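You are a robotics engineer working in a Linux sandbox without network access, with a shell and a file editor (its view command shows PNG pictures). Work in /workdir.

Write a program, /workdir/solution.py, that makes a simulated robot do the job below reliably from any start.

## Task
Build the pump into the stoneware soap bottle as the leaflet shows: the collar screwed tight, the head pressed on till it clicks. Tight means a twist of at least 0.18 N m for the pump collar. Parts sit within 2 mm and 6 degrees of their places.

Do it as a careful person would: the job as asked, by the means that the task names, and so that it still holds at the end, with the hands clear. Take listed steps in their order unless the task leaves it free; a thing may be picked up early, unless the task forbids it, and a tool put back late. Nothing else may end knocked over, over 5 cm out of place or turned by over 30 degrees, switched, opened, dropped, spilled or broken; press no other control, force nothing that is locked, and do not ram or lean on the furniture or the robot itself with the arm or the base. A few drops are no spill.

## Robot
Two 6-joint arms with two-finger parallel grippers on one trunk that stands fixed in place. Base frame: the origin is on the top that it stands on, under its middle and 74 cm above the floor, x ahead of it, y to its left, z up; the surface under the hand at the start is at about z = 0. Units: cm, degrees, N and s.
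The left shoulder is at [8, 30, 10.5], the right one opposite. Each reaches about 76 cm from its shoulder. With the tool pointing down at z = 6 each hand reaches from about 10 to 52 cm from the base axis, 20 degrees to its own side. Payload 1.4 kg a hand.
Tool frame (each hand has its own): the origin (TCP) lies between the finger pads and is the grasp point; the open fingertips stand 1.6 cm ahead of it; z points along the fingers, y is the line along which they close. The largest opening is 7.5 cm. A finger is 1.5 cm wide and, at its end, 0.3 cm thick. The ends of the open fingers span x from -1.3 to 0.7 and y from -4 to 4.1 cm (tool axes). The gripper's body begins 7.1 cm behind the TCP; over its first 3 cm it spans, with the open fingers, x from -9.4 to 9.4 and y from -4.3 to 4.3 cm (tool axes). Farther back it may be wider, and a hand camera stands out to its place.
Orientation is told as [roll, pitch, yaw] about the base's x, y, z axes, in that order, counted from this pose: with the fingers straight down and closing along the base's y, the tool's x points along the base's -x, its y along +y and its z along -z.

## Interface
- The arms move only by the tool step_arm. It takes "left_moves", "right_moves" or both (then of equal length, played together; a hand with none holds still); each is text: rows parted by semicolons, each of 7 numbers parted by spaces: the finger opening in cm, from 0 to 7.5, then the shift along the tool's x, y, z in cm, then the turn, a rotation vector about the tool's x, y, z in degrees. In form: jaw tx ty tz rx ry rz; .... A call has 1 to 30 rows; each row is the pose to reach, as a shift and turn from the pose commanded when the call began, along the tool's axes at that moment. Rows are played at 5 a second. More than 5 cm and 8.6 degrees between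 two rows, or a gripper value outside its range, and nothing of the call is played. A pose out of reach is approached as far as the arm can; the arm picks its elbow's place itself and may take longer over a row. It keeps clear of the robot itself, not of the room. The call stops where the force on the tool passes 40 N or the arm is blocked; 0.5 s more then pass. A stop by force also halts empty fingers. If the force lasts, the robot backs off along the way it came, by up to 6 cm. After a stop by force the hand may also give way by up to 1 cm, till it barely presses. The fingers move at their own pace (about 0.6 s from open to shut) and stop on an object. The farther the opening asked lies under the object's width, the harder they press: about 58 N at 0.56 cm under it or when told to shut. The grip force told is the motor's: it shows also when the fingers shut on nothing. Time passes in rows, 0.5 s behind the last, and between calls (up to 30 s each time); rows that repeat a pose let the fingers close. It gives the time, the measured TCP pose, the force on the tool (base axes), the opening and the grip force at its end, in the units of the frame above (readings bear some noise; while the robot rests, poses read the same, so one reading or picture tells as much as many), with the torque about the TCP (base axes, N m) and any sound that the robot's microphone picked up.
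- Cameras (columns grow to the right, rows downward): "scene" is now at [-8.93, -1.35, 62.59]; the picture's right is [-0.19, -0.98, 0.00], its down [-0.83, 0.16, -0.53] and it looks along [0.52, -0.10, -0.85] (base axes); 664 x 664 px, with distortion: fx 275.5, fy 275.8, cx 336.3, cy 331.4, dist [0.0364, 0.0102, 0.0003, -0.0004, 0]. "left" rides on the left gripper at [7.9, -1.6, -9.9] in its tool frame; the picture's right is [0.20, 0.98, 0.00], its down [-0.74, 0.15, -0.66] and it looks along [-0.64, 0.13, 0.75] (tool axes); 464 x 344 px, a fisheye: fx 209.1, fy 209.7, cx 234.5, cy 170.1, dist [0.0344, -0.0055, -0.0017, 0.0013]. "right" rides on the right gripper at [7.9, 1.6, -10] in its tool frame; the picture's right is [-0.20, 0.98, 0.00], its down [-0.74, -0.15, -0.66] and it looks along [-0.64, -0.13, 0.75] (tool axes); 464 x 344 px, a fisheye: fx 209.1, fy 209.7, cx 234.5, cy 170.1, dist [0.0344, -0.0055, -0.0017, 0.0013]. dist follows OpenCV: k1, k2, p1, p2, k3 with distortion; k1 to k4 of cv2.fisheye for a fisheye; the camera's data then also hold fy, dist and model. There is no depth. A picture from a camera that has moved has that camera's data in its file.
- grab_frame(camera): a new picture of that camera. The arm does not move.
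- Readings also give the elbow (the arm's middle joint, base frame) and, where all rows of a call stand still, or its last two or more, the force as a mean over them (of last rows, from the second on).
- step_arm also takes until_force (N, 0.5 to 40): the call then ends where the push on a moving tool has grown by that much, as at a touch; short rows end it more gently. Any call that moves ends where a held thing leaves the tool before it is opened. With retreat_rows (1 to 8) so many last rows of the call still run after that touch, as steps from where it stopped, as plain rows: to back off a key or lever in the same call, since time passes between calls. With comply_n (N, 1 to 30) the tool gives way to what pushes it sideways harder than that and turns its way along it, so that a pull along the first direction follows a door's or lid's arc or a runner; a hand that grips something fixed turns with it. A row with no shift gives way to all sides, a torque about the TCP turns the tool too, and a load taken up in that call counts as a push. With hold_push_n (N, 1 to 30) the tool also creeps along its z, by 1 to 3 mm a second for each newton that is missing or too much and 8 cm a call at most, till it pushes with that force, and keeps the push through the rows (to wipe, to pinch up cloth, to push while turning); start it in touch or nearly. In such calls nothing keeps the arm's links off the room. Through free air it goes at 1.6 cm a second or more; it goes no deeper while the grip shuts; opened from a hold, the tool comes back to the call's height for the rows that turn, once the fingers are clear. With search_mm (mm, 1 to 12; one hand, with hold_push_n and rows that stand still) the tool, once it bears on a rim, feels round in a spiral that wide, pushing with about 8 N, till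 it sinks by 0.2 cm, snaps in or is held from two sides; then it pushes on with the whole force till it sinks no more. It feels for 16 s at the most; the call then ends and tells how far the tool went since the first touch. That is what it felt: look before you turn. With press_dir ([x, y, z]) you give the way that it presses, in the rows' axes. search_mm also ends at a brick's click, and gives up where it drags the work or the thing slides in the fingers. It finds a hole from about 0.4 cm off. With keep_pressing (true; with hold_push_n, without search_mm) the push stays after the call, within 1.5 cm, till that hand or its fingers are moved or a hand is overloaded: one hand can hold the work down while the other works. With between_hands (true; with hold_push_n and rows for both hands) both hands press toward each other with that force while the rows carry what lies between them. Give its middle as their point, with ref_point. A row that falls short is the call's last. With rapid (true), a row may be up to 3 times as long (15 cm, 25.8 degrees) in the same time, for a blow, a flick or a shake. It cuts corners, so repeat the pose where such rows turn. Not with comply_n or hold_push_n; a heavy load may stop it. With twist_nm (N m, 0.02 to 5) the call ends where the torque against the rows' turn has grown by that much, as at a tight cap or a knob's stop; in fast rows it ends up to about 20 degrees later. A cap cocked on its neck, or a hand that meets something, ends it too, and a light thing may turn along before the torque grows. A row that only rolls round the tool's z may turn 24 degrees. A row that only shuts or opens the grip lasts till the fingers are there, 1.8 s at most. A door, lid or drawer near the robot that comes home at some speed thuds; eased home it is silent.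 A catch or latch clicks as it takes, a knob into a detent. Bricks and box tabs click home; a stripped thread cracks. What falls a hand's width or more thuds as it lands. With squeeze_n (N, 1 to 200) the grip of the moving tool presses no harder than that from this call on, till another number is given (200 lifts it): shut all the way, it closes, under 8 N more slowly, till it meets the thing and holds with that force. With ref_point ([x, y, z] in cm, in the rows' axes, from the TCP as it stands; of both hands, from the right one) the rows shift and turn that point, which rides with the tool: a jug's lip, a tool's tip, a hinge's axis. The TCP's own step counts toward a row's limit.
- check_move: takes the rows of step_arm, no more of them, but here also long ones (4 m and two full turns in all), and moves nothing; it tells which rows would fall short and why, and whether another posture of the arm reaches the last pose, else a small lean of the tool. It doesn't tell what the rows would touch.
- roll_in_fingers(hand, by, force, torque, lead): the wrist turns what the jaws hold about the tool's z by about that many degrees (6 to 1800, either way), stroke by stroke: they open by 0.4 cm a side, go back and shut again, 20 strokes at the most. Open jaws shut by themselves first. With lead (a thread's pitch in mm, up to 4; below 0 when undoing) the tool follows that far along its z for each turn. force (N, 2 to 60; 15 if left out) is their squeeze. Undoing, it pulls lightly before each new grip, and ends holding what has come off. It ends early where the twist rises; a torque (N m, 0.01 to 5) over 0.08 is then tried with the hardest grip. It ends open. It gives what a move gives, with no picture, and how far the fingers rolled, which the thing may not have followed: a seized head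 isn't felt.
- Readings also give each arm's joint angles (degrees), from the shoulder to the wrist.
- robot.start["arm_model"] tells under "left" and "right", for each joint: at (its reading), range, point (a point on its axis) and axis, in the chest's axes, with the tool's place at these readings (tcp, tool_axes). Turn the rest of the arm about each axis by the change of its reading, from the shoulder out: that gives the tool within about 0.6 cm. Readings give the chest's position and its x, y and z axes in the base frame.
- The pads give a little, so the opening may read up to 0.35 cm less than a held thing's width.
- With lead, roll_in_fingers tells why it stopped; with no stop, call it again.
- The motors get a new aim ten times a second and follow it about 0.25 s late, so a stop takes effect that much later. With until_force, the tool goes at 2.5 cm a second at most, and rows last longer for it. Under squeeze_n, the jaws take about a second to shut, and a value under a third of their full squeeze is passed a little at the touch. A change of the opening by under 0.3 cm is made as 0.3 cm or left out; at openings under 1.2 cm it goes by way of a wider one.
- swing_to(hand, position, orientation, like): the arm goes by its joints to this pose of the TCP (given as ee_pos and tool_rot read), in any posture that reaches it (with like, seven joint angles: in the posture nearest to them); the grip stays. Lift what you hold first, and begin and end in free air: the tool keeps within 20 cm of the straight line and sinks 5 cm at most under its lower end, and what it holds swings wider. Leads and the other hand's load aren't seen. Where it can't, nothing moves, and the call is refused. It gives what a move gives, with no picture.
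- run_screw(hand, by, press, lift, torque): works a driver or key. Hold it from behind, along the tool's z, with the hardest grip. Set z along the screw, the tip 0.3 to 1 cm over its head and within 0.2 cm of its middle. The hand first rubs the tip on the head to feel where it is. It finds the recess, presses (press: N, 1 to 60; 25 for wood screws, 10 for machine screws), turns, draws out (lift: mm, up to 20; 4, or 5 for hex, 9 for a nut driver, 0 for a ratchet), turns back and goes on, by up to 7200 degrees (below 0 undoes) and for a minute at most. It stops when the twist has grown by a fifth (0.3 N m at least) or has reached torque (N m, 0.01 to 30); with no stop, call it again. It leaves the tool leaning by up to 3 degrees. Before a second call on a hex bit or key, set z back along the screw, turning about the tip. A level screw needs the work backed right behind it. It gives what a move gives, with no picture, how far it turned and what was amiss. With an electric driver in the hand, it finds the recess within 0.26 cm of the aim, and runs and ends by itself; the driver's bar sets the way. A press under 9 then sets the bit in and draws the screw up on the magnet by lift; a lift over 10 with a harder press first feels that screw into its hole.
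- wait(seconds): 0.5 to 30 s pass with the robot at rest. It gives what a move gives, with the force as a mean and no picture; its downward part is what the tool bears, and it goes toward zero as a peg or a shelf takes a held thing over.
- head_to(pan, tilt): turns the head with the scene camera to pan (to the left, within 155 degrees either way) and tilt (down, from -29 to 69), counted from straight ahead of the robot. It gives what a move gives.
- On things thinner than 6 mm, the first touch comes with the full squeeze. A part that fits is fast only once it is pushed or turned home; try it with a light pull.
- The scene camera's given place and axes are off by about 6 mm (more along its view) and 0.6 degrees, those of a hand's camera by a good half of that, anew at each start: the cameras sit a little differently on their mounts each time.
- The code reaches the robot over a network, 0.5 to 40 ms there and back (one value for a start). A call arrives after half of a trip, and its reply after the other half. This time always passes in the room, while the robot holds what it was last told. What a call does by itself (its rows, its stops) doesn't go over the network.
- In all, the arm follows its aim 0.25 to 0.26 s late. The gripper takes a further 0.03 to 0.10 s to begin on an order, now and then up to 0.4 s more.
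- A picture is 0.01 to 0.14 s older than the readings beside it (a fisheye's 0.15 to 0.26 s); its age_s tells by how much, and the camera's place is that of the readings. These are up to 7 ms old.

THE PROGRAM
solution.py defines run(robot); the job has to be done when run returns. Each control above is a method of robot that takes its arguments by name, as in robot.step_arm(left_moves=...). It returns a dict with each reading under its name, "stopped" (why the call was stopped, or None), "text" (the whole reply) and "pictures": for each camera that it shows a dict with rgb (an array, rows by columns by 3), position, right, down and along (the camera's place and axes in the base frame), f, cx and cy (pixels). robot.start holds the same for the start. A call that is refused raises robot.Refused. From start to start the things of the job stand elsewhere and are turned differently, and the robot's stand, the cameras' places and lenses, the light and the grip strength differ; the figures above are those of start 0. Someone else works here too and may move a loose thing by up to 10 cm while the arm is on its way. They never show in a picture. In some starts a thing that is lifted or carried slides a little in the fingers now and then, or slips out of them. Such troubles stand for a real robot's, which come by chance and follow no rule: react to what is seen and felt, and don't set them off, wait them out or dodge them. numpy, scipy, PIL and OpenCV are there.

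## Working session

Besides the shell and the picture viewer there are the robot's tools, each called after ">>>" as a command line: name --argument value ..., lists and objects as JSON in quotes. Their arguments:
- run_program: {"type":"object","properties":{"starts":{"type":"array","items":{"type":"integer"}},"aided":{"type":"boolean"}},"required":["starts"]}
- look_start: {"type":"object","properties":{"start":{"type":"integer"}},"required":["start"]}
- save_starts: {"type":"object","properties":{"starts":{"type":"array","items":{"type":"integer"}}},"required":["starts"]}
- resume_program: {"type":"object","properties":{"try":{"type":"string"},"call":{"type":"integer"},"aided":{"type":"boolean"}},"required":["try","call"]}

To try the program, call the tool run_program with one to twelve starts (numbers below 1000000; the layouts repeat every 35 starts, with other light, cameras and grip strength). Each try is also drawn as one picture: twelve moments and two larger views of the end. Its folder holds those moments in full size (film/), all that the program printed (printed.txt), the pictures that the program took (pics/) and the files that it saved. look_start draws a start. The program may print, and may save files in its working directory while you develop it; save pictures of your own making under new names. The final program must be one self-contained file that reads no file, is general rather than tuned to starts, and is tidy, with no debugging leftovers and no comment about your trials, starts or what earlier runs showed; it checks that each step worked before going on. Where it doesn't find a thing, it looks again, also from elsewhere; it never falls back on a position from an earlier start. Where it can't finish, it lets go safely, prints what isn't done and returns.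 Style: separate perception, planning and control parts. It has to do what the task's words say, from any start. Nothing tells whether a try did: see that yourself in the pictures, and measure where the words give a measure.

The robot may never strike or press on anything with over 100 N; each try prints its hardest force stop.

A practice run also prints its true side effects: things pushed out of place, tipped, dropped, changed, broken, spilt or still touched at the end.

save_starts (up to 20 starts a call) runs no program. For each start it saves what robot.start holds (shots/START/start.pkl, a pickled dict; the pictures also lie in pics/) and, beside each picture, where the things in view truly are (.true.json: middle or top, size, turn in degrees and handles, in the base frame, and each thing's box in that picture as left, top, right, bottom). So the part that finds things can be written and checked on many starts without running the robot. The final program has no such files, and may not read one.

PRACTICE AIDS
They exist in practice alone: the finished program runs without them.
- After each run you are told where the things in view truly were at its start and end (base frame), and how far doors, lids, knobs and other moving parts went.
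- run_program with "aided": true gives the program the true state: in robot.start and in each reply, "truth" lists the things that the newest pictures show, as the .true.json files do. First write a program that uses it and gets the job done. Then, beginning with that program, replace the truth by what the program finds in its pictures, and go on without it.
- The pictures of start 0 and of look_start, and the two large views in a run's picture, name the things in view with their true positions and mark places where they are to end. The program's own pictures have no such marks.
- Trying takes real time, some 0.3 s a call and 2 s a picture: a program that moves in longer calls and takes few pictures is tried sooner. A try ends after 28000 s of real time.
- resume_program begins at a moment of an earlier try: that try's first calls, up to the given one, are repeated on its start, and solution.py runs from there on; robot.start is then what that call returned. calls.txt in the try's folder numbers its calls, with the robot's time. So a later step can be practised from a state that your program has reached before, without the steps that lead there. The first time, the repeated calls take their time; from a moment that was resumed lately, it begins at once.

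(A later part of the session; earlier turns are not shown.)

```bash
cd /workdir && cat src/30_vision.py src/32_calibration.py
```

```text
# ======================================================================================
# PERCEPTION 1: pictures, and fitting known shapes to their edges
# ======================================================================================


def spread(shift, turn):
    """Covariance of a pose with these deviations in cm and degrees."""
    return np.diag(np.r_[np.ones(3) * shift, np.ones(3) * turn] ** 2)


class Body:
    """Something with a pose. It may ride on a carrier: `seat` is then its pose on that, and
    `cov` says how well the seat is known."""

    carrier = None

    @property
    def pose(self):
        return self.seat if self.carrier is None else self.carrier.pose @ self.seat

    @pose.setter
    def pose(self, at):
        self.seat = at if self.carrier is None else inverse(self.carrier.pose) @ at

    @property
    def position(self):
        return self.pose[:3, 3]

    def ride(self, carrier):
        at, self.carrier = self.pose, carrier
        self.pose = at

    def carriers(self):
        return [self] if self.carrier is None else [self, *self.carrier.carriers()]


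class Picture(Body):
    """A picture with its lens and the camera's pose."""

    def __init__(self, data):
        self.rgb = np.ascontiguousarray(data["rgb"], np.float32)
        self.focal = np.array([data["f"], data["fy"]])
        self.centre = np.array([data["cx"], data["cy"]])
        self.dist = data["dist"]
        self.fisheye = data["model"] == "fisheye"
        u, _, vt = np.linalg.svd(np.column_stack([data["right"], data["down"], data["along"]]))
        self.pose = pose(data["position"], u @ vt)
        self.cov = spread(0.8, 0.8)
        self.camera = self.reading = self.backdrop = None
        self.screens, self.bottles = [], []  # the arms and the bottle as they stood for it

    @property
    def eye(self):
        return self.pose[:3, 3]

    def _lens(self, p):
        k = self.dist
        if self.fisheye:
            r = np.hypot(p[..., 0], p[..., 1]) + 1e-9
            t = np.arctan2(r, p[..., 2])
            return p[..., :2] * (t * np.polyval([k[3], k[2], k[1], k[0], 1], t * t) / r)[..., None]
        x, y = np.moveaxis(p[..., :2] / np.maximum(p[..., 2:], 1e-3), -1, 0)
        r2 = x * x + y * y
        gain = np.polyval([k[4], k[1], k[0], 1], r2)
        return np.stack([x * gain + 2 * k[2] * x * y + k[3] * (r2 + 2 * x * x),
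                         y * gain + 2 * k[3] * x * y + k[2] * (r2 + 2 * y * y)], -1)

    def project(self, points):
        return self._lens((points - self.eye) @ self.pose[:3, :3]) * self.focal + self.centre

    def covers(self, pixels, border=3):
        inside = ((pixels > border) & (pixels < np.array(self.rgb.shape[1::-1]) - 1 - border)).all(-1)
        if self.fisheye:
            inside &= np.linalg.norm(pixels - self.centre, axis=-1) < 231 - border
        return inside

    def sees(self, points, margin=0.0):
        """Which points are in the picture and not behind the robot's arms, nor within margin (radians) of them."""
        seen = self.covers(self.project(points))
        for screen in self.screens:
            seen[seen] = ~screen.hides(self.eye, points[seen], margin)
        return seen

    def sample(self, pixels, image=None):
        image = self.rgb if image is None else image
        flat = np.clip(pixels, -9, 9999).reshape(-1, 2).astype(np.float32)
        rows = np.resize(flat, (len(flat) // 1024 + 1, 1024, 2)) if len(flat) else np.zeros((1, 1, 2), np.float32)
        values = cv2.remap(image, rows, None, cv2.INTER_LINEAR, borderMode=cv2.BORDER_REPLICATE)
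        return values.reshape(-1, *image.shape[2:])[:len(flat)].reshape(pixels.shape[:-1] + image.shape[2:])

    def across(self, points, normals, offsets):
        """Colours along the normals of an outline, at these offsets in pixels: on three lines side by side."""
        start = self.project(points)
        size = np.linalg.norm(points - self.eye, axis=1, keepdims=True) / self.focal[0]
        out = self.project(points + normals * size) - start
        line = start[:, None] + offsets[:, None] * out[:, None]
        side = unit(out[:, None, ::-1] * [1, -1])
        return np.array([self.sample(line + k * side) for k in (-1, 0, 1)])


class Thing(Body):
    """Something of a known kind."""

    def __init__(self, kind, at, cov=None):
        self.kind, self.pose = kind, np.array(at, float)
        self.cov = spread(0.5, 10) if cov is None else cov
        self.points = self.support = 0

    @property
    def axis(self):
        return self.pose[:3, 2]

    def distance(self, points):
        local = apply(inverse(self.pose), points)
        return np.min([solid.distance(local) for solid in self.kind.solids], axis=0)

    def hides(self, eye, points, swell=-0.025):
        """Which points lie behind this thing, grown by swell, as seen from eye."""
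        rays = unit(eye - points)
        middle = apply(self.pose, self.kind.middle) - points
        ahead = (middle * rays).sum(-1)
        near = (np.linalg.norm(middle - ahead[..., None] * rays, axis=-1) < self.kind.radius + swell) \
            & (ahead > -self.kind.radius)
        points, rays = points[near], rays[near]
        way = np.maximum(ahead[near] - self.kind.radius, 0.12)
        inside = np.zeros(len(way), bool)
        for _ in range(16):
            gap = self.distance(points + way[:, None] * rays)
            inside |= gap < swell
            way += np.maximum(gap, 0.1)
        near[near] = inside
        return near

    def outline(self, picture, others=(), spacing=2.0):
        """The visible points of the outline in a picture, and their normals."""
        step = spacing * np.linalg.norm(picture.eye - self.position) / picture.focal[0]
        eye = apply(inverse(self.pose), picture.eye)
        points, normals = map(np.vstack, zip(*[solid.outline(eye, step) for solid in self.kind.solids]))
        points, normals = apply(self.pose, points), normals @ self.pose[:3, :3].T
        probes = points + normals * 0.04
        seen = picture.sees(probes)
        for thing in (self, *others):
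            seen[seen] = ~thing.hides(picture.eye, probes[seen])
        return points[seen], normals[seen]


class Edges:
    """The edges that a picture has near a thing's outline, and how clear they are (0 to 1).
    `rates` tells by how many pixels each point of the outline moves out as the bodies move."""

    def __init__(self, thing, picture, reach, bodies=(), screens=()):
        self.thing, self.reach = thing, reach
        self.points, normals = thing.outline(picture, screens)
        offsets = np.arange(-reach - 2.5, reach + 2.6, 0.5)
        lines = picture.across(self.points, normals, offsets)
        self.colours, self.offsets = lines.mean(0), offsets[5:-5]
        tone = np.sqrt(self.colours + 10)
        slope = np.linalg.norm(tone[:, 2:] - tone[:, :-2], axis=2)
        peak = slope[:, 4:-4]
        self.clear = peak / (peak + thing.kind.contrast) * (peak >= np.maximum(slope[:, 3:-5], slope[:, 5:-3]))
        self.clear *= thing.kind.borders(self.colours[:, 1:-9], self.colours[:, 9:-1])
        slant = np.linalg.norm(np.sqrt(lines[2] + 10) - np.sqrt(lines[0] + 10), axis=2)[:, 5:-5] / 2
        self.clear /= 1 + (slant / (0.4 * peak + 0.08)) ** 4
        scale = picture.focal[0] / np.linalg.norm(self.points - picture.eye, axis=1, keepdims=True)
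        moving = thing.carriers()
        self.rates = np.hstack([np.zeros((len(scale), 0))] + [
            np.hstack([normals, np.cross(self.points - body.position, normals) * RAD]) * scale
            * ((body in moving) - (body is picture)) for body in bodies])

    def nearest(self, guess, width):
        """For each point, how far out the best edge near the guess lies, and how clear it is."""
        best = (self.clear * np.exp(-0.4 * ((self.offsets - np.c_[guess]) / width) ** 2)).argmax(1)
        rows = np.arange(len(best))
        change = np.diff(self.colours[rows[:, None], best[:, None] + np.arange(2, 9)], axis=1)
        weight = np.maximum((change * unit(change[:, 2] + change[:, 3])[:, None]).sum(2), 0) ** 2 + 1e-9
        return self.offsets[best] + weight @ np.arange(-1.25, 1.3, 0.5) / weight.sum(1), self.clear[rows, best]

    def likeliest(self, step, cov):
        """The shift of the whole outline, of those that cov allows round step, that meets most edges."""
        modes, sizes, _ = np.linalg.svd(self.rates @ np.linalg.cholesky(cov), full_matrices=False)
        pixels = np.minimum(sizes / np.sqrt(len(modes)), self.reach / 2)
        modes, pixels = (modes * np.sqrt(len(modes)) * pixels)[:, pixels > 0.2], pixels[pixels > 0.2]
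        best, start = np.zeros((1, len(pixels))), self.rates @ step
        random, widest = np.random.default_rng(0), int(np.clip(150 * np.prod(1 + pixels), 200, 8000))
        for count, scatter, blur, keep in ((widest, 1.3, 1.4, 40), (60, 1.2, 1.0, 12), (60, 0.5, 0.8, 4), (60, 0.2, 0.7, 1)):
            scatter = scatter if count == widest else np.minimum(scatter / pixels, 0.5)
            tried = np.vstack([best, *(best + scatter * random.normal(size=(count, *best.shape)))])
            table = np.pad(self.clear, ((0, 0), (6, 6)))
            table = np.max([np.roll(table, k, 1) * np.exp(-(k / blur) ** 2 / 8) for k in range(-5, 6)], axis=0)
            stride = 1 + len(modes) // (120 if count == widest else 300)
            rows = np.arange(0, len(modes), stride)
            cells = ((start[rows] + tried @ modes[rows].T + self.reach) * 2 + 6.5).astype(int)
            score = table[rows, np.clip(cells, 0, table.shape[1] - 1)].sum(1) * stride
            best = tried[np.argsort((tried ** 2).sum(1) - score)[:keep]]
        return start + modes @ best[0]


def weigh(clear, misses, width):
    return 1.5 * clear ** 2 / (1 + (misses / width) ** 2) ** 1.5


def search(outlines, information):
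    """Matches outlines as wholes, one after the other, so that each narrows the search for the next."""
    pull, matches = np.zeros(len(information)), []
    for edges in outlines:
        cov = np.linalg.inv(information)
        guess = edges.likeliest(cov @ pull, cov)
        offsets, clear = edges.nearest(guess, 1.2)
        weighted = edges.rates.T * weigh(clear, offsets - guess, 1.0) / 4
        information, pull = information + weighted @ edges.rates, pull + weighted @ offsets
        matches.append((offsets, clear))
    return matches, np.linalg.solve(information, pull)


def fit(things, pictures, reaches=(6, 3, 2, 2), others=()):
    """Moves things and cameras, each within its covariance, till outlines lie on edges.
    Each thing is told its `support`: the share of its outline that was found."""
    bodies = sorted([*things, *pictures], key=lambda body: len(body.carriers()))
    seats = [body.seat for body in bodies]
    prior = block_diag(*[np.linalg.inv(body.cov + 1e-10 * np.eye(6)) for body in bodies])
    for thing in things:
        thing.points = thing.support = 0
    for reach in reaches:
        outlines = [Edges(thing, picture, reach, bodies,
                          [other for other in (*things, *others) if other is not thing and other.kind.opaque])
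                    for thing in things for picture in pictures]
        outlines = [edges for edges in outlines if len(edges.points)]
        if not outlines:
            return
        if reach > 3:
            (matches, step), widths = search(outlines, prior), [1.5, 1.2, 1.0, 1.0]
        else:
            matches, step = [edges.nearest(0, reach) for edges in outlines], np.zeros(len(prior))
            widths = np.array([1.0, 0.6, 0.4, 0.3, 0.3]) * reach
        offsets, clear = np.hstack(matches)
        rates = np.vstack([edges.rates for edges in outlines])
        away = np.concatenate([difference(body.pose, body.pose @ inverse(body.seat) @ seat)
                               for body, seat in zip(bodies, seats)])
        for width in widths:
            weighted = rates.T * weigh(clear, offsets - rates @ step, width)
            information = weighted @ rates + prior
            step = np.linalg.solve(information, weighted @ offsets - prior @ away)
        for body, twist in zip(bodies, step.reshape(-1, 6)):
            body.pose = moved(body.pose, twist)
    cov = np.linalg.inv(information)
    for i, body in enumerate(bodies):
        body.cov = cov[6 * i:6 * i + 6, 6 * i:6 * i + 6]
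    found = (np.abs(offsets - rates @ step) < 0.9) & (clear > 0.3)
    for thing in things:
        own = np.concatenate([np.full(len(edges.points), edges.thing is thing) for edges in outlines])
        thing.points, thing.support = own.sum(), found[own].sum() / (own.sum() + 3)


# ======================================================================================
# PERCEPTION 2: where the hands and their cameras truly are
# ======================================================================================

CAMERA_MOUNT = {"left": pose([7.91, -1.64, -10.0], rot([-34.36, -27.96, 74.69])),
                "right": pose([7.88, 1.63, -9.92], rot([-29.50, -36.24, 96.81]))}
STIFFNESS = np.array([1.4, 1.4, 1.4, 0.17, 0.17, 0.17])  # N m a degree
PLAY_TORQUE = np.array([0.3, 0.3, 0.3, 0.1, 0.1, 0.1])  # N m that take up a joint's play


def weight_torques(hand, q):
    points, axes, tool = chain(hand, q)
    middles = np.vstack([points[0], (points[1:4] + points[2:5]) / 2, points[4], apply(tool, [-3.5, 0, -9])])
    masses = np.triu(np.tile([0, 1.47, 0.98, 0.47, 0.4, 0.7], (6, 1)))
    levers = masses @ middles - masses.sum(1, keepdims=True) * points
    return (np.cross(levers, -0.0981 * UP) * axes).sum(1)


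class Calibration:
    """Learns from pictures of the board how an arm differs from its readings: the seat of its
    base and of its camera, and each joint's offset, sag and play. `lag` is command less reading."""

    MEAN = np.r_[0, 0, -0.2, 0, -0.8, np.zeros(8), 0.4, -0.4, 0, 0, 0,
                 0, 0.02, 0.02, 0.3, 0.24, 0.2, 0.15, 0.15, 0.1, 0.15, 0.2, 0.27]
    DEVIATION = np.r_[3, 2, 1.5, 0.4, 0.5, 0.7, 0.45, 0.35, 0.5, [0.3] * 3, 0.5, 0.8, 0.7, 3.5, 2.0, 3.0,
                      0.01, 0.05, 0.08, 0.18, 0.15, 0.1, 0.06, 0.1, 0.08, 0.07, 0.07, 0.1]
    START_DOUBT = np.array([0.9, 0.6, 0.2])  # how far the TCP may be from its first reading

    def __init__(self, hand, start):
        self.hand, self.start = hand, start
        self.values = self.MEAN.copy()
        self.sightings, self.finger_sightings = [], []
        self._solve()

    @property
    def base(self):
        return pose(shoulder(self.hand) + self.values[:3], rot(self.values[3:6])) @ pose(-shoulder(self.hand))

    @property
    def mount(self):
        return moved(CAMERA_MOUNT[self.hand], self.values[6:12])

    def _terms(self, q, lag):
        weight = weight_torques(self.hand, q)
        return np.hstack([np.eye(6), np.diag(weight), np.diag(np.tanh((weight - STIFFNESS * lag) / PLAY_TORQUE))])

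    def errors(self, q, lag):
        """True joint angles less their readings."""
        return self._terms(q, lag) @ self.values[12:]

    def tool(self, q, lag):
        return self.base @ forward(self.hand, q + self.errors(q, lag))

    def _riding(self, q, terms, seat):
        """The pose of something seated on the tool, its rates by the values, and its scatter."""
        points, axes, tool = chain(self.hand, q + terms @ self.values[12:])
        base = self.base
        points, axes, tool = apply(base, points), axes @ base[:3, :3].T, base @ tool
        place = tool @ seat
        by_joint = twists_about(axes, points, place[:3, 3])
        rates = np.hstack([np.eye(6, 3), twists_about(np.eye(3), points[:1], place[:3, 3]),
                           np.kron(np.eye(2), tool[:3, :3]), by_joint @ terms])
        return place, rates, by_joint @ by_joint.T * 0.07 ** 2 + spread(0.015, 0.03)

    def camera(self, q, lag):
        """The camera's pose and its covariance."""
        camera, rates, scatter = self._riding(q, self._terms(q, lag), self.mount)
        return camera, rates @ self.cov @ rates.T + scatter

    @staticmethod
    def _evidence(picture, expected, cov):
        """What a fit has added to a camera's expected pose: a matrix and a vector of information."""
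        before = np.linalg.inv(cov)
        return picture.pose, np.linalg.inv(picture.cov) - before, before @ difference(picture.pose, expected)

    def learn_board(self, q, lag, picture, expected, cov):
        self.sightings.append((q, self._terms(q, lag), *self._evidence(picture, expected, cov)))
        self._solve()

    def learn_fingers(self, picture, expected, cov):
        self.finger_sightings.append(self._evidence(picture, expected, cov))
        self._solve()

    def _solve(self):
        for _ in range(3 if len(self.sightings) < 8 else 1):
            information = np.diag(self.DEVIATION ** -2.0)
            pull = information @ (self.MEAN - self.values)
            tool, rates, _ = self._riding(self.start, self._terms(self.start, 0), np.eye(4))
            rates[:, 6:12] = 0
            weighted = rates[:3].T / self.START_DOUBT ** 2
            information += weighted @ rates[:3]
            pull += weighted @ (forward(self.hand, self.start) - tool)[:3, 3]
            for seen, matrix, vector in self.finger_sightings:
                share = 1 / len(self.finger_sightings)
                information[6:12, 6:12] += share * matrix
                pull[6:12] += share * (vector - matrix @ difference(self.mount, seen))
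            for q, terms, seen, matrix, vector in self.sightings:
                camera, rates, scatter = self._riding(q, terms, self.mount)
                soften = np.linalg.inv(np.eye(6) + matrix @ scatter)
                force = soften @ (vector - matrix @ difference(camera, seen))
                trust = 1 if len(self.sightings) < 8 else 1 / (1 + force @ scatter @ force / 15)
                information += trust * rates.T @ soften @ matrix @ rates
                pull += trust * rates.T @ force
            self.cov = np.linalg.inv(information)
            self.values = self.values + self.cov @ pull
```

```bash
cd /workdir && cat src/34_eyes.py
```

```text
CELL = 0.06


def facing_axes(picture, middle, up):
    """Two axes of a plane through middle that faces the camera, the first rising along up."""
    ray = unit(middle - picture.eye)
    across = unit(np.cross(ray, up))
    return np.array([np.cross(across, ray), across])


def facing_grid(picture, middle, up, half):
    """A square of points round middle, CELL apart, that faces the camera."""
    return middle + CELL * np.moveaxis(np.mgrid[-half:half + 1, -half:half + 1], 0, -1) @ facing_axes(picture, middle, up)


def stripes(picture, pixels):
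    """How strongly a grid of pixels is striped along its rows."""
    shade = np.log(picture.sample(pixels).mean(-1) + 20)
    fine, coarse = (cv2.GaussianBlur(shade, (0, 0), 1.2, sigmaY=blur) for blur in (0.6, 1.2))
    return cv2.GaussianBlur(np.abs(fine - coarse), (0, 0), 1)


def changes(picture, pixels, earlier, steady):
    """How much a grid of pixels has changed since an earlier picture, which is matched to its steady cells."""
    def change(shift, cells):
        offset = tone(picture.sample(pixels[cells])) - tone(earlier.sample(pixels[cells] + shift))
        return np.linalg.norm(offset - np.median(offset[steady[cells]], 0), axis=-1)

    shift = min(itertools.product(np.arange(-5, 5.1, 0.5), repeat=2),
                key=lambda shift: np.minimum(change(shift, np.s_[::2, ::2])[steady[::2, ::2]], 0.3).mean())
    return cv2.GaussianBlur(change(shift, np.s_[:]), (0, 0), 0.6, sigmaY=1.5)


def coil_shift(spring, slides, pictures, screens, unstaged=None):
    """How far a spring has slid along these two directions. Being shiny and airy, it has no clear outline:
    its silhouette is matched to where a picture is striped, or differs from the unstaged one without it."""
    middle, half = apply(spring.pose, SPRING.middle), 42
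    shifts = np.mgrid[-0.9:0.91:0.03, -0.9:0.91:0.03].reshape(2, -1).T @ slides
    scores = -0.15 * (shifts ** 2).sum(1)
    for picture in pictures:
        points = facing_grid(picture, middle, spring.axis, half)
        pixels, beyond = picture.project(points), points + 3 * unit(points - picture.eye)
        silhouette, seen = spring.hides(picture.eye, beyond, 0), picture.sees(points)
        for screen in screens:
            seen &= ~screen.hides(picture.eye, beyond, 0.12)

        def evidence(signs, known):
            core = signs[silhouette & known]
            return np.clip(np.log(signs / np.median(core) + 1e-3) + 0.7, -0.4, 0.4) * known if len(core) > 30 else 0 * signs

        votes = evidence(stripes(picture, pixels), seen)
        if unstaged and np.abs(difference(unstaged.pose, picture.pose)).max() < 1.5:
            known = seen & unstaged.sees(points + 60 * unit(points - picture.eye), 0.05)
            steady = known & ~spring.hides(picture.eye, beyond, 0.4)
            if steady[::2, ::2].sum() > 150 and known[silhouette].sum() > 0.6 * seen[silhouette].sum():
                votes = evidence(changes(picture, pixels, unstaged, steady), known)
        sums = cv2.filter2D(votes.astype(np.float32), -1, silhouette * CELL ** 2, borderType=cv2.BORDER_CONSTANT)
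        scores += picture.sample(half + shifts @ facing_axes(picture, middle, spring.axis)[::-1].T / CELL, sums)
    return shifts[scores.argmax()]


def is_outlined(kind):
    """The ball and the spring mirror what is round them, so their outlines tell little."""
    return kind not in (BALL, SPRING)


def is_doubtful(thing):
    return is_outlined(thing.kind) and thing.support < 0.36


class Eyes:
    """Takes pictures and pins each of them to the board, whose place defines the world."""

    # a held part's play in the fingers (cm and degrees, in the tool's axes), and the reaches of its fit
    FIRM = [0.04, 0.03, 0.04], [0.7, 1, 0.5], (10, 3, 2, 2)
    LOOSE = [0.25, 0.03, 0.25], [1.5, 5, 1], (20, 5, 2, 2)

    def __init__(self, link):
        self.link, self.arms = link, link.arms
        self.room = None
        self.scene = None
        self.unstaged = None  # a picture of the bottle before a part was brought to it

    def find_board(self, picture):
        """The largest blue patch on the table, as a board with its long side facing the robot."""
        x, y = np.meshgrid(np.arange(5, 65, 0.25), np.arange(-45, 45, 0.25), indexing="ij")
        colours = picture.sample(picture.project(np.stack([x, y, np.full_like(x, BOARD_TOP)], -1)))
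        blue = (blueness(colours) > 0.04) & (colours.max(-1) > 50)
        blue = cv2.morphologyEx(blue.astype(np.uint8), cv2.MORPH_OPEN, np.ones((9, 9)))
        count, labels, stats, _ = cv2.connectedComponentsWithStats(blue)
        if count < 2:
            return None
        patch = labels == 1 + stats[1:, cv2.CC_STAT_AREA].argmax()
        middle, size, turn = cv2.minAreaRect(np.column_stack([x[patch], y[patch]]).astype(np.float32))
        turn = wrap(2 * (turn + 90 * (size[0] > size[1]))) / 2
        board = Thing(BOARD, pose([*middle, 0], rot_z(turn)), spread([2, 2, 0], [0, 0, 5]))
        fit([board], [picture], (10, 6, 4, 2, 2))
        board.cov = spread(0, 0)
        return board if board.support > 0.3 else None

    def look(self, camera):
        return self.develop(camera, self.link.call("grab_frame", camera=camera)["pictures"][camera])

    def develop(self, camera, data):
        picture = Picture(data)
        picture.camera = camera
        picture.bottles = [copy.copy(thing) for thing in self.room.things.values() if thing.kind is BOTTLE]
        arm = self.arms.get(camera)
        if arm:
            arm.true_to(None)
            picture.reading = arm.reading
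            picture.pose, picture.cov = arm.calibration.camera(arm.reading, arm.lag)
        elif self.scene is not None and np.allclose(self.scene[0], picture.pose, atol=0.05):
            picture.pose, picture.cov = self.scene[1], self.scene[2] + spread(0.02, 0.02)
        given, cov = picture.pose, picture.cov
        picture.screens = [each.standing for each in self.arms.values()]
        doubt = 3.6 * np.sqrt(4 * np.trace(cov[:3, :3]) + np.trace(cov[3:, 3:]))
        reaches = (30, 20, 10, 5, 3, 2) if doubt > 2.5 and arm else (10, 5, 3, 2) if doubt > 1.2 else (5, 2)
        board = self.room.board
        fit([board], [picture], reaches, self.room.obstacles())
        if board.support * board.points < 20:
            picture.pose, picture.cov = given, cov
        elif arm:
            arm.calibration.learn_board(arm.reading, arm.lag, picture, given, cov)
            arm.update()
        else:
            self.scene = Picture(data).pose, picture.pose, picture.cov
        if arm:
            arm.true_to(picture.pose @ inverse(arm.calibration.mount))
        picture.screens = [each.standing for each in self.arms.values()]
        return picture

    def learn_fingers(self, picture):
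        """Corrects the camera's seat on the hand by where the empty fingers show."""
        arm = self.arms[picture.camera]
        fingers = Thing(finger_pair(arm.gap), np.eye(4), spread(0.02, 0.2))
        view = copy.copy(picture)
        expected, cov = arm.calibration.mount, spread(0.25, 0.25)
        view.pose, view.cov, view.screens = expected, cov, []
        fit([fingers], [view], (8, 5, 3, 2))
        if fingers.support > 0.4:
            arm.calibration.learn_fingers(view, expected, cov)
            arm.update()

    def measure(self, things, pictures, reaches=(6, 3, 2, 2)):
        """Fits things to pictures, and takes over what that shows of where the hands are."""
        fit(things, pictures, reaches, self.room.obstacles(things))
        self._true_hands(pictures)
        note("measured", things, pictures)

    def _true_hands(self, pictures):
        for picture in pictures:
            arm = self.arms.get(picture.camera)
            if arm and np.abs(arm.reading - picture.reading).max() < 0.3:
                arm.true_to(picture.pose @ inverse(arm.calibration.mount))

    def measure_bottle(self, picture):
        """Measures where the bottle stands, also if it has been pushed a little; tells whether it was seen."""
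        bottle, self.unstaged = self.room.things["bottle"], picture
        before = bottle.pose
        for doubt, reaches, enough in ((0.25, (12, 3, 2), 0.55), (1.0, (30, 8, 3, 2), 0.35)):
            self.measure(self.assembly(doubt), [picture], reaches)
            if bottle.support > enough:
                return True
            bottle.pose = before
        return False

    def measure_built(self, part, pictures, sink, tilt, across=0.05):
        """Measures how a part sits in the bottle; tells whether it was seen there."""
        shown = self.assembly()
        part.cov = spread([across, across, sink], [tilt, tilt, 5 * (part.kind is HEAD)])
        self.measure(shown, pictures, (10, 4, 2, 2))
        if part.support > 0.3:
            part.home = part.seat
        return part.support > 0.3

    def assembly(self, doubt=0.12):
        """The bottle and the built parts that show, set up for a fit."""
        things, built = self.room.things, self.room.built
        bottle = things["bottle"]
        if not self.room.steadied:
            bottle.pose = pose([*bottle.position[:2], self.room.floor(bottle.position)])
        bottle.cov = spread([doubt, doubt, 0.01], np.array([0.1, 0.1, 0]) * (5 if self.room.steadied else 1))
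        shown, covers = [bottle], {"gasket": "barrel", "barrel": "collar", "ball": "barrel", "spring": "barrel"}
        for name in built[1:]:
            part = things[name]
            if covers.get(name) not in built:
                part.seat, part.cov = part.home, part.play
                shown.append(part)
        return shown

    @staticmethod
    def _seat_in(fingers, held, pinch, tip, shift, turn):
        """Sets a held part up for a fit: squarely between the fingers, tipped so far about their
        closing line, and with this much play."""
        grip = pinch.point
        seat = shifted(held.seat, [0, pinch.aside - apply(held.seat, grip)[1], 0])
        held.carrier, held.seat = fingers, turned(seat, rot_y(tip), apply(seat, grip))
        lever = np.hstack([np.eye(6, 3), twists_about(np.eye(3), apply(held.pose, [grip]), held.position)])
        lever = lever @ np.kron(np.eye(2), fingers.pose[:3, :3])
        held.cov = lever @ spread(shift, turn) @ lever.T

    def sight(self, arm, pictures, unsure=False):
        """Measures a held part against the fingers and the bottle. A part that has slid or tipped
        in the fingers is found by further, wider fits."""
        held, own = arm.held, next(picture for picture in pictures if picture.camera == arm.hand)
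        for picture in pictures:
            picture.screens = [self.arms[OTHER[arm.hand]].standing]
        fingers = Thing(finger_pair(arm.gap), arm.tool, spread(0.08, 0.25))
        fingers.ride(own)
        bodies = [*pictures, *[self.room.things[name] for name in self.room.built], fingers, held]
        before, best = [(body.seat, body.cov) for body in bodies], None
        trials = [(0, self.LOOSE, 0), (0, self.FIRM, 0.08)] if unsure else [(0, self.FIRM, 0), (0, self.LOOSE, 0.08)]
        outlined = is_outlined(held.kind) and not arm.pinch.aside  # pinched by its wall, a ring is out of shape
        if unsure and len(pictures) > 1 and held.kind is not BARREL:
            trials += [(tip, self.LOOSE, 0.1) for tip in (20, -20, 40, -40, 60, -60)]
        for tip, (shift, turn, reaches), margin in trials:
            for body, (seat, cov) in zip(bodies, before):
                body.seat, body.cov = seat, cov
            self._seat_in(fingers, held, arm.pinch, tip, shift, turn)
            things = [*self.assembly(), fingers] + [held] * outlined
            fit(things, sorted(pictures, key=lambda picture: picture is own), reaches, self.room.obstacles(things))
            support = things[-1].support
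            if best is None or support - margin > best[0]:
                best = support - 0.1 * bool(tip), support, things[0].support, [(body.seat, body.cov) for body in bodies]
            if support > 0.6 or not outlined:
                break
        _, held.support, things[0].support, fitted = best
        for body, (seat, cov) in zip(bodies, fitted):
            body.seat, body.cov = seat, cov
        if held.kind is SPRING and len(pictures) > 1:
            barrel, slides = self.room.things["barrel"], fingers.pose[:3, 0:3:2].T
            if barrel.distance(apply(held.pose, SPRING.shell)).min() > 0.95:
                held.pose = shifted(held.pose, coil_shift(held, slides, pictures, [fingers, barrel], self.unstaged))
        held.carrier, tool = arm, fingers.pose
        self._true_hands(pictures)
        arm.true_to(tool)
        note("measured", [thing for thing in things if thing not in (fingers, held)] + [held], pictures)
```

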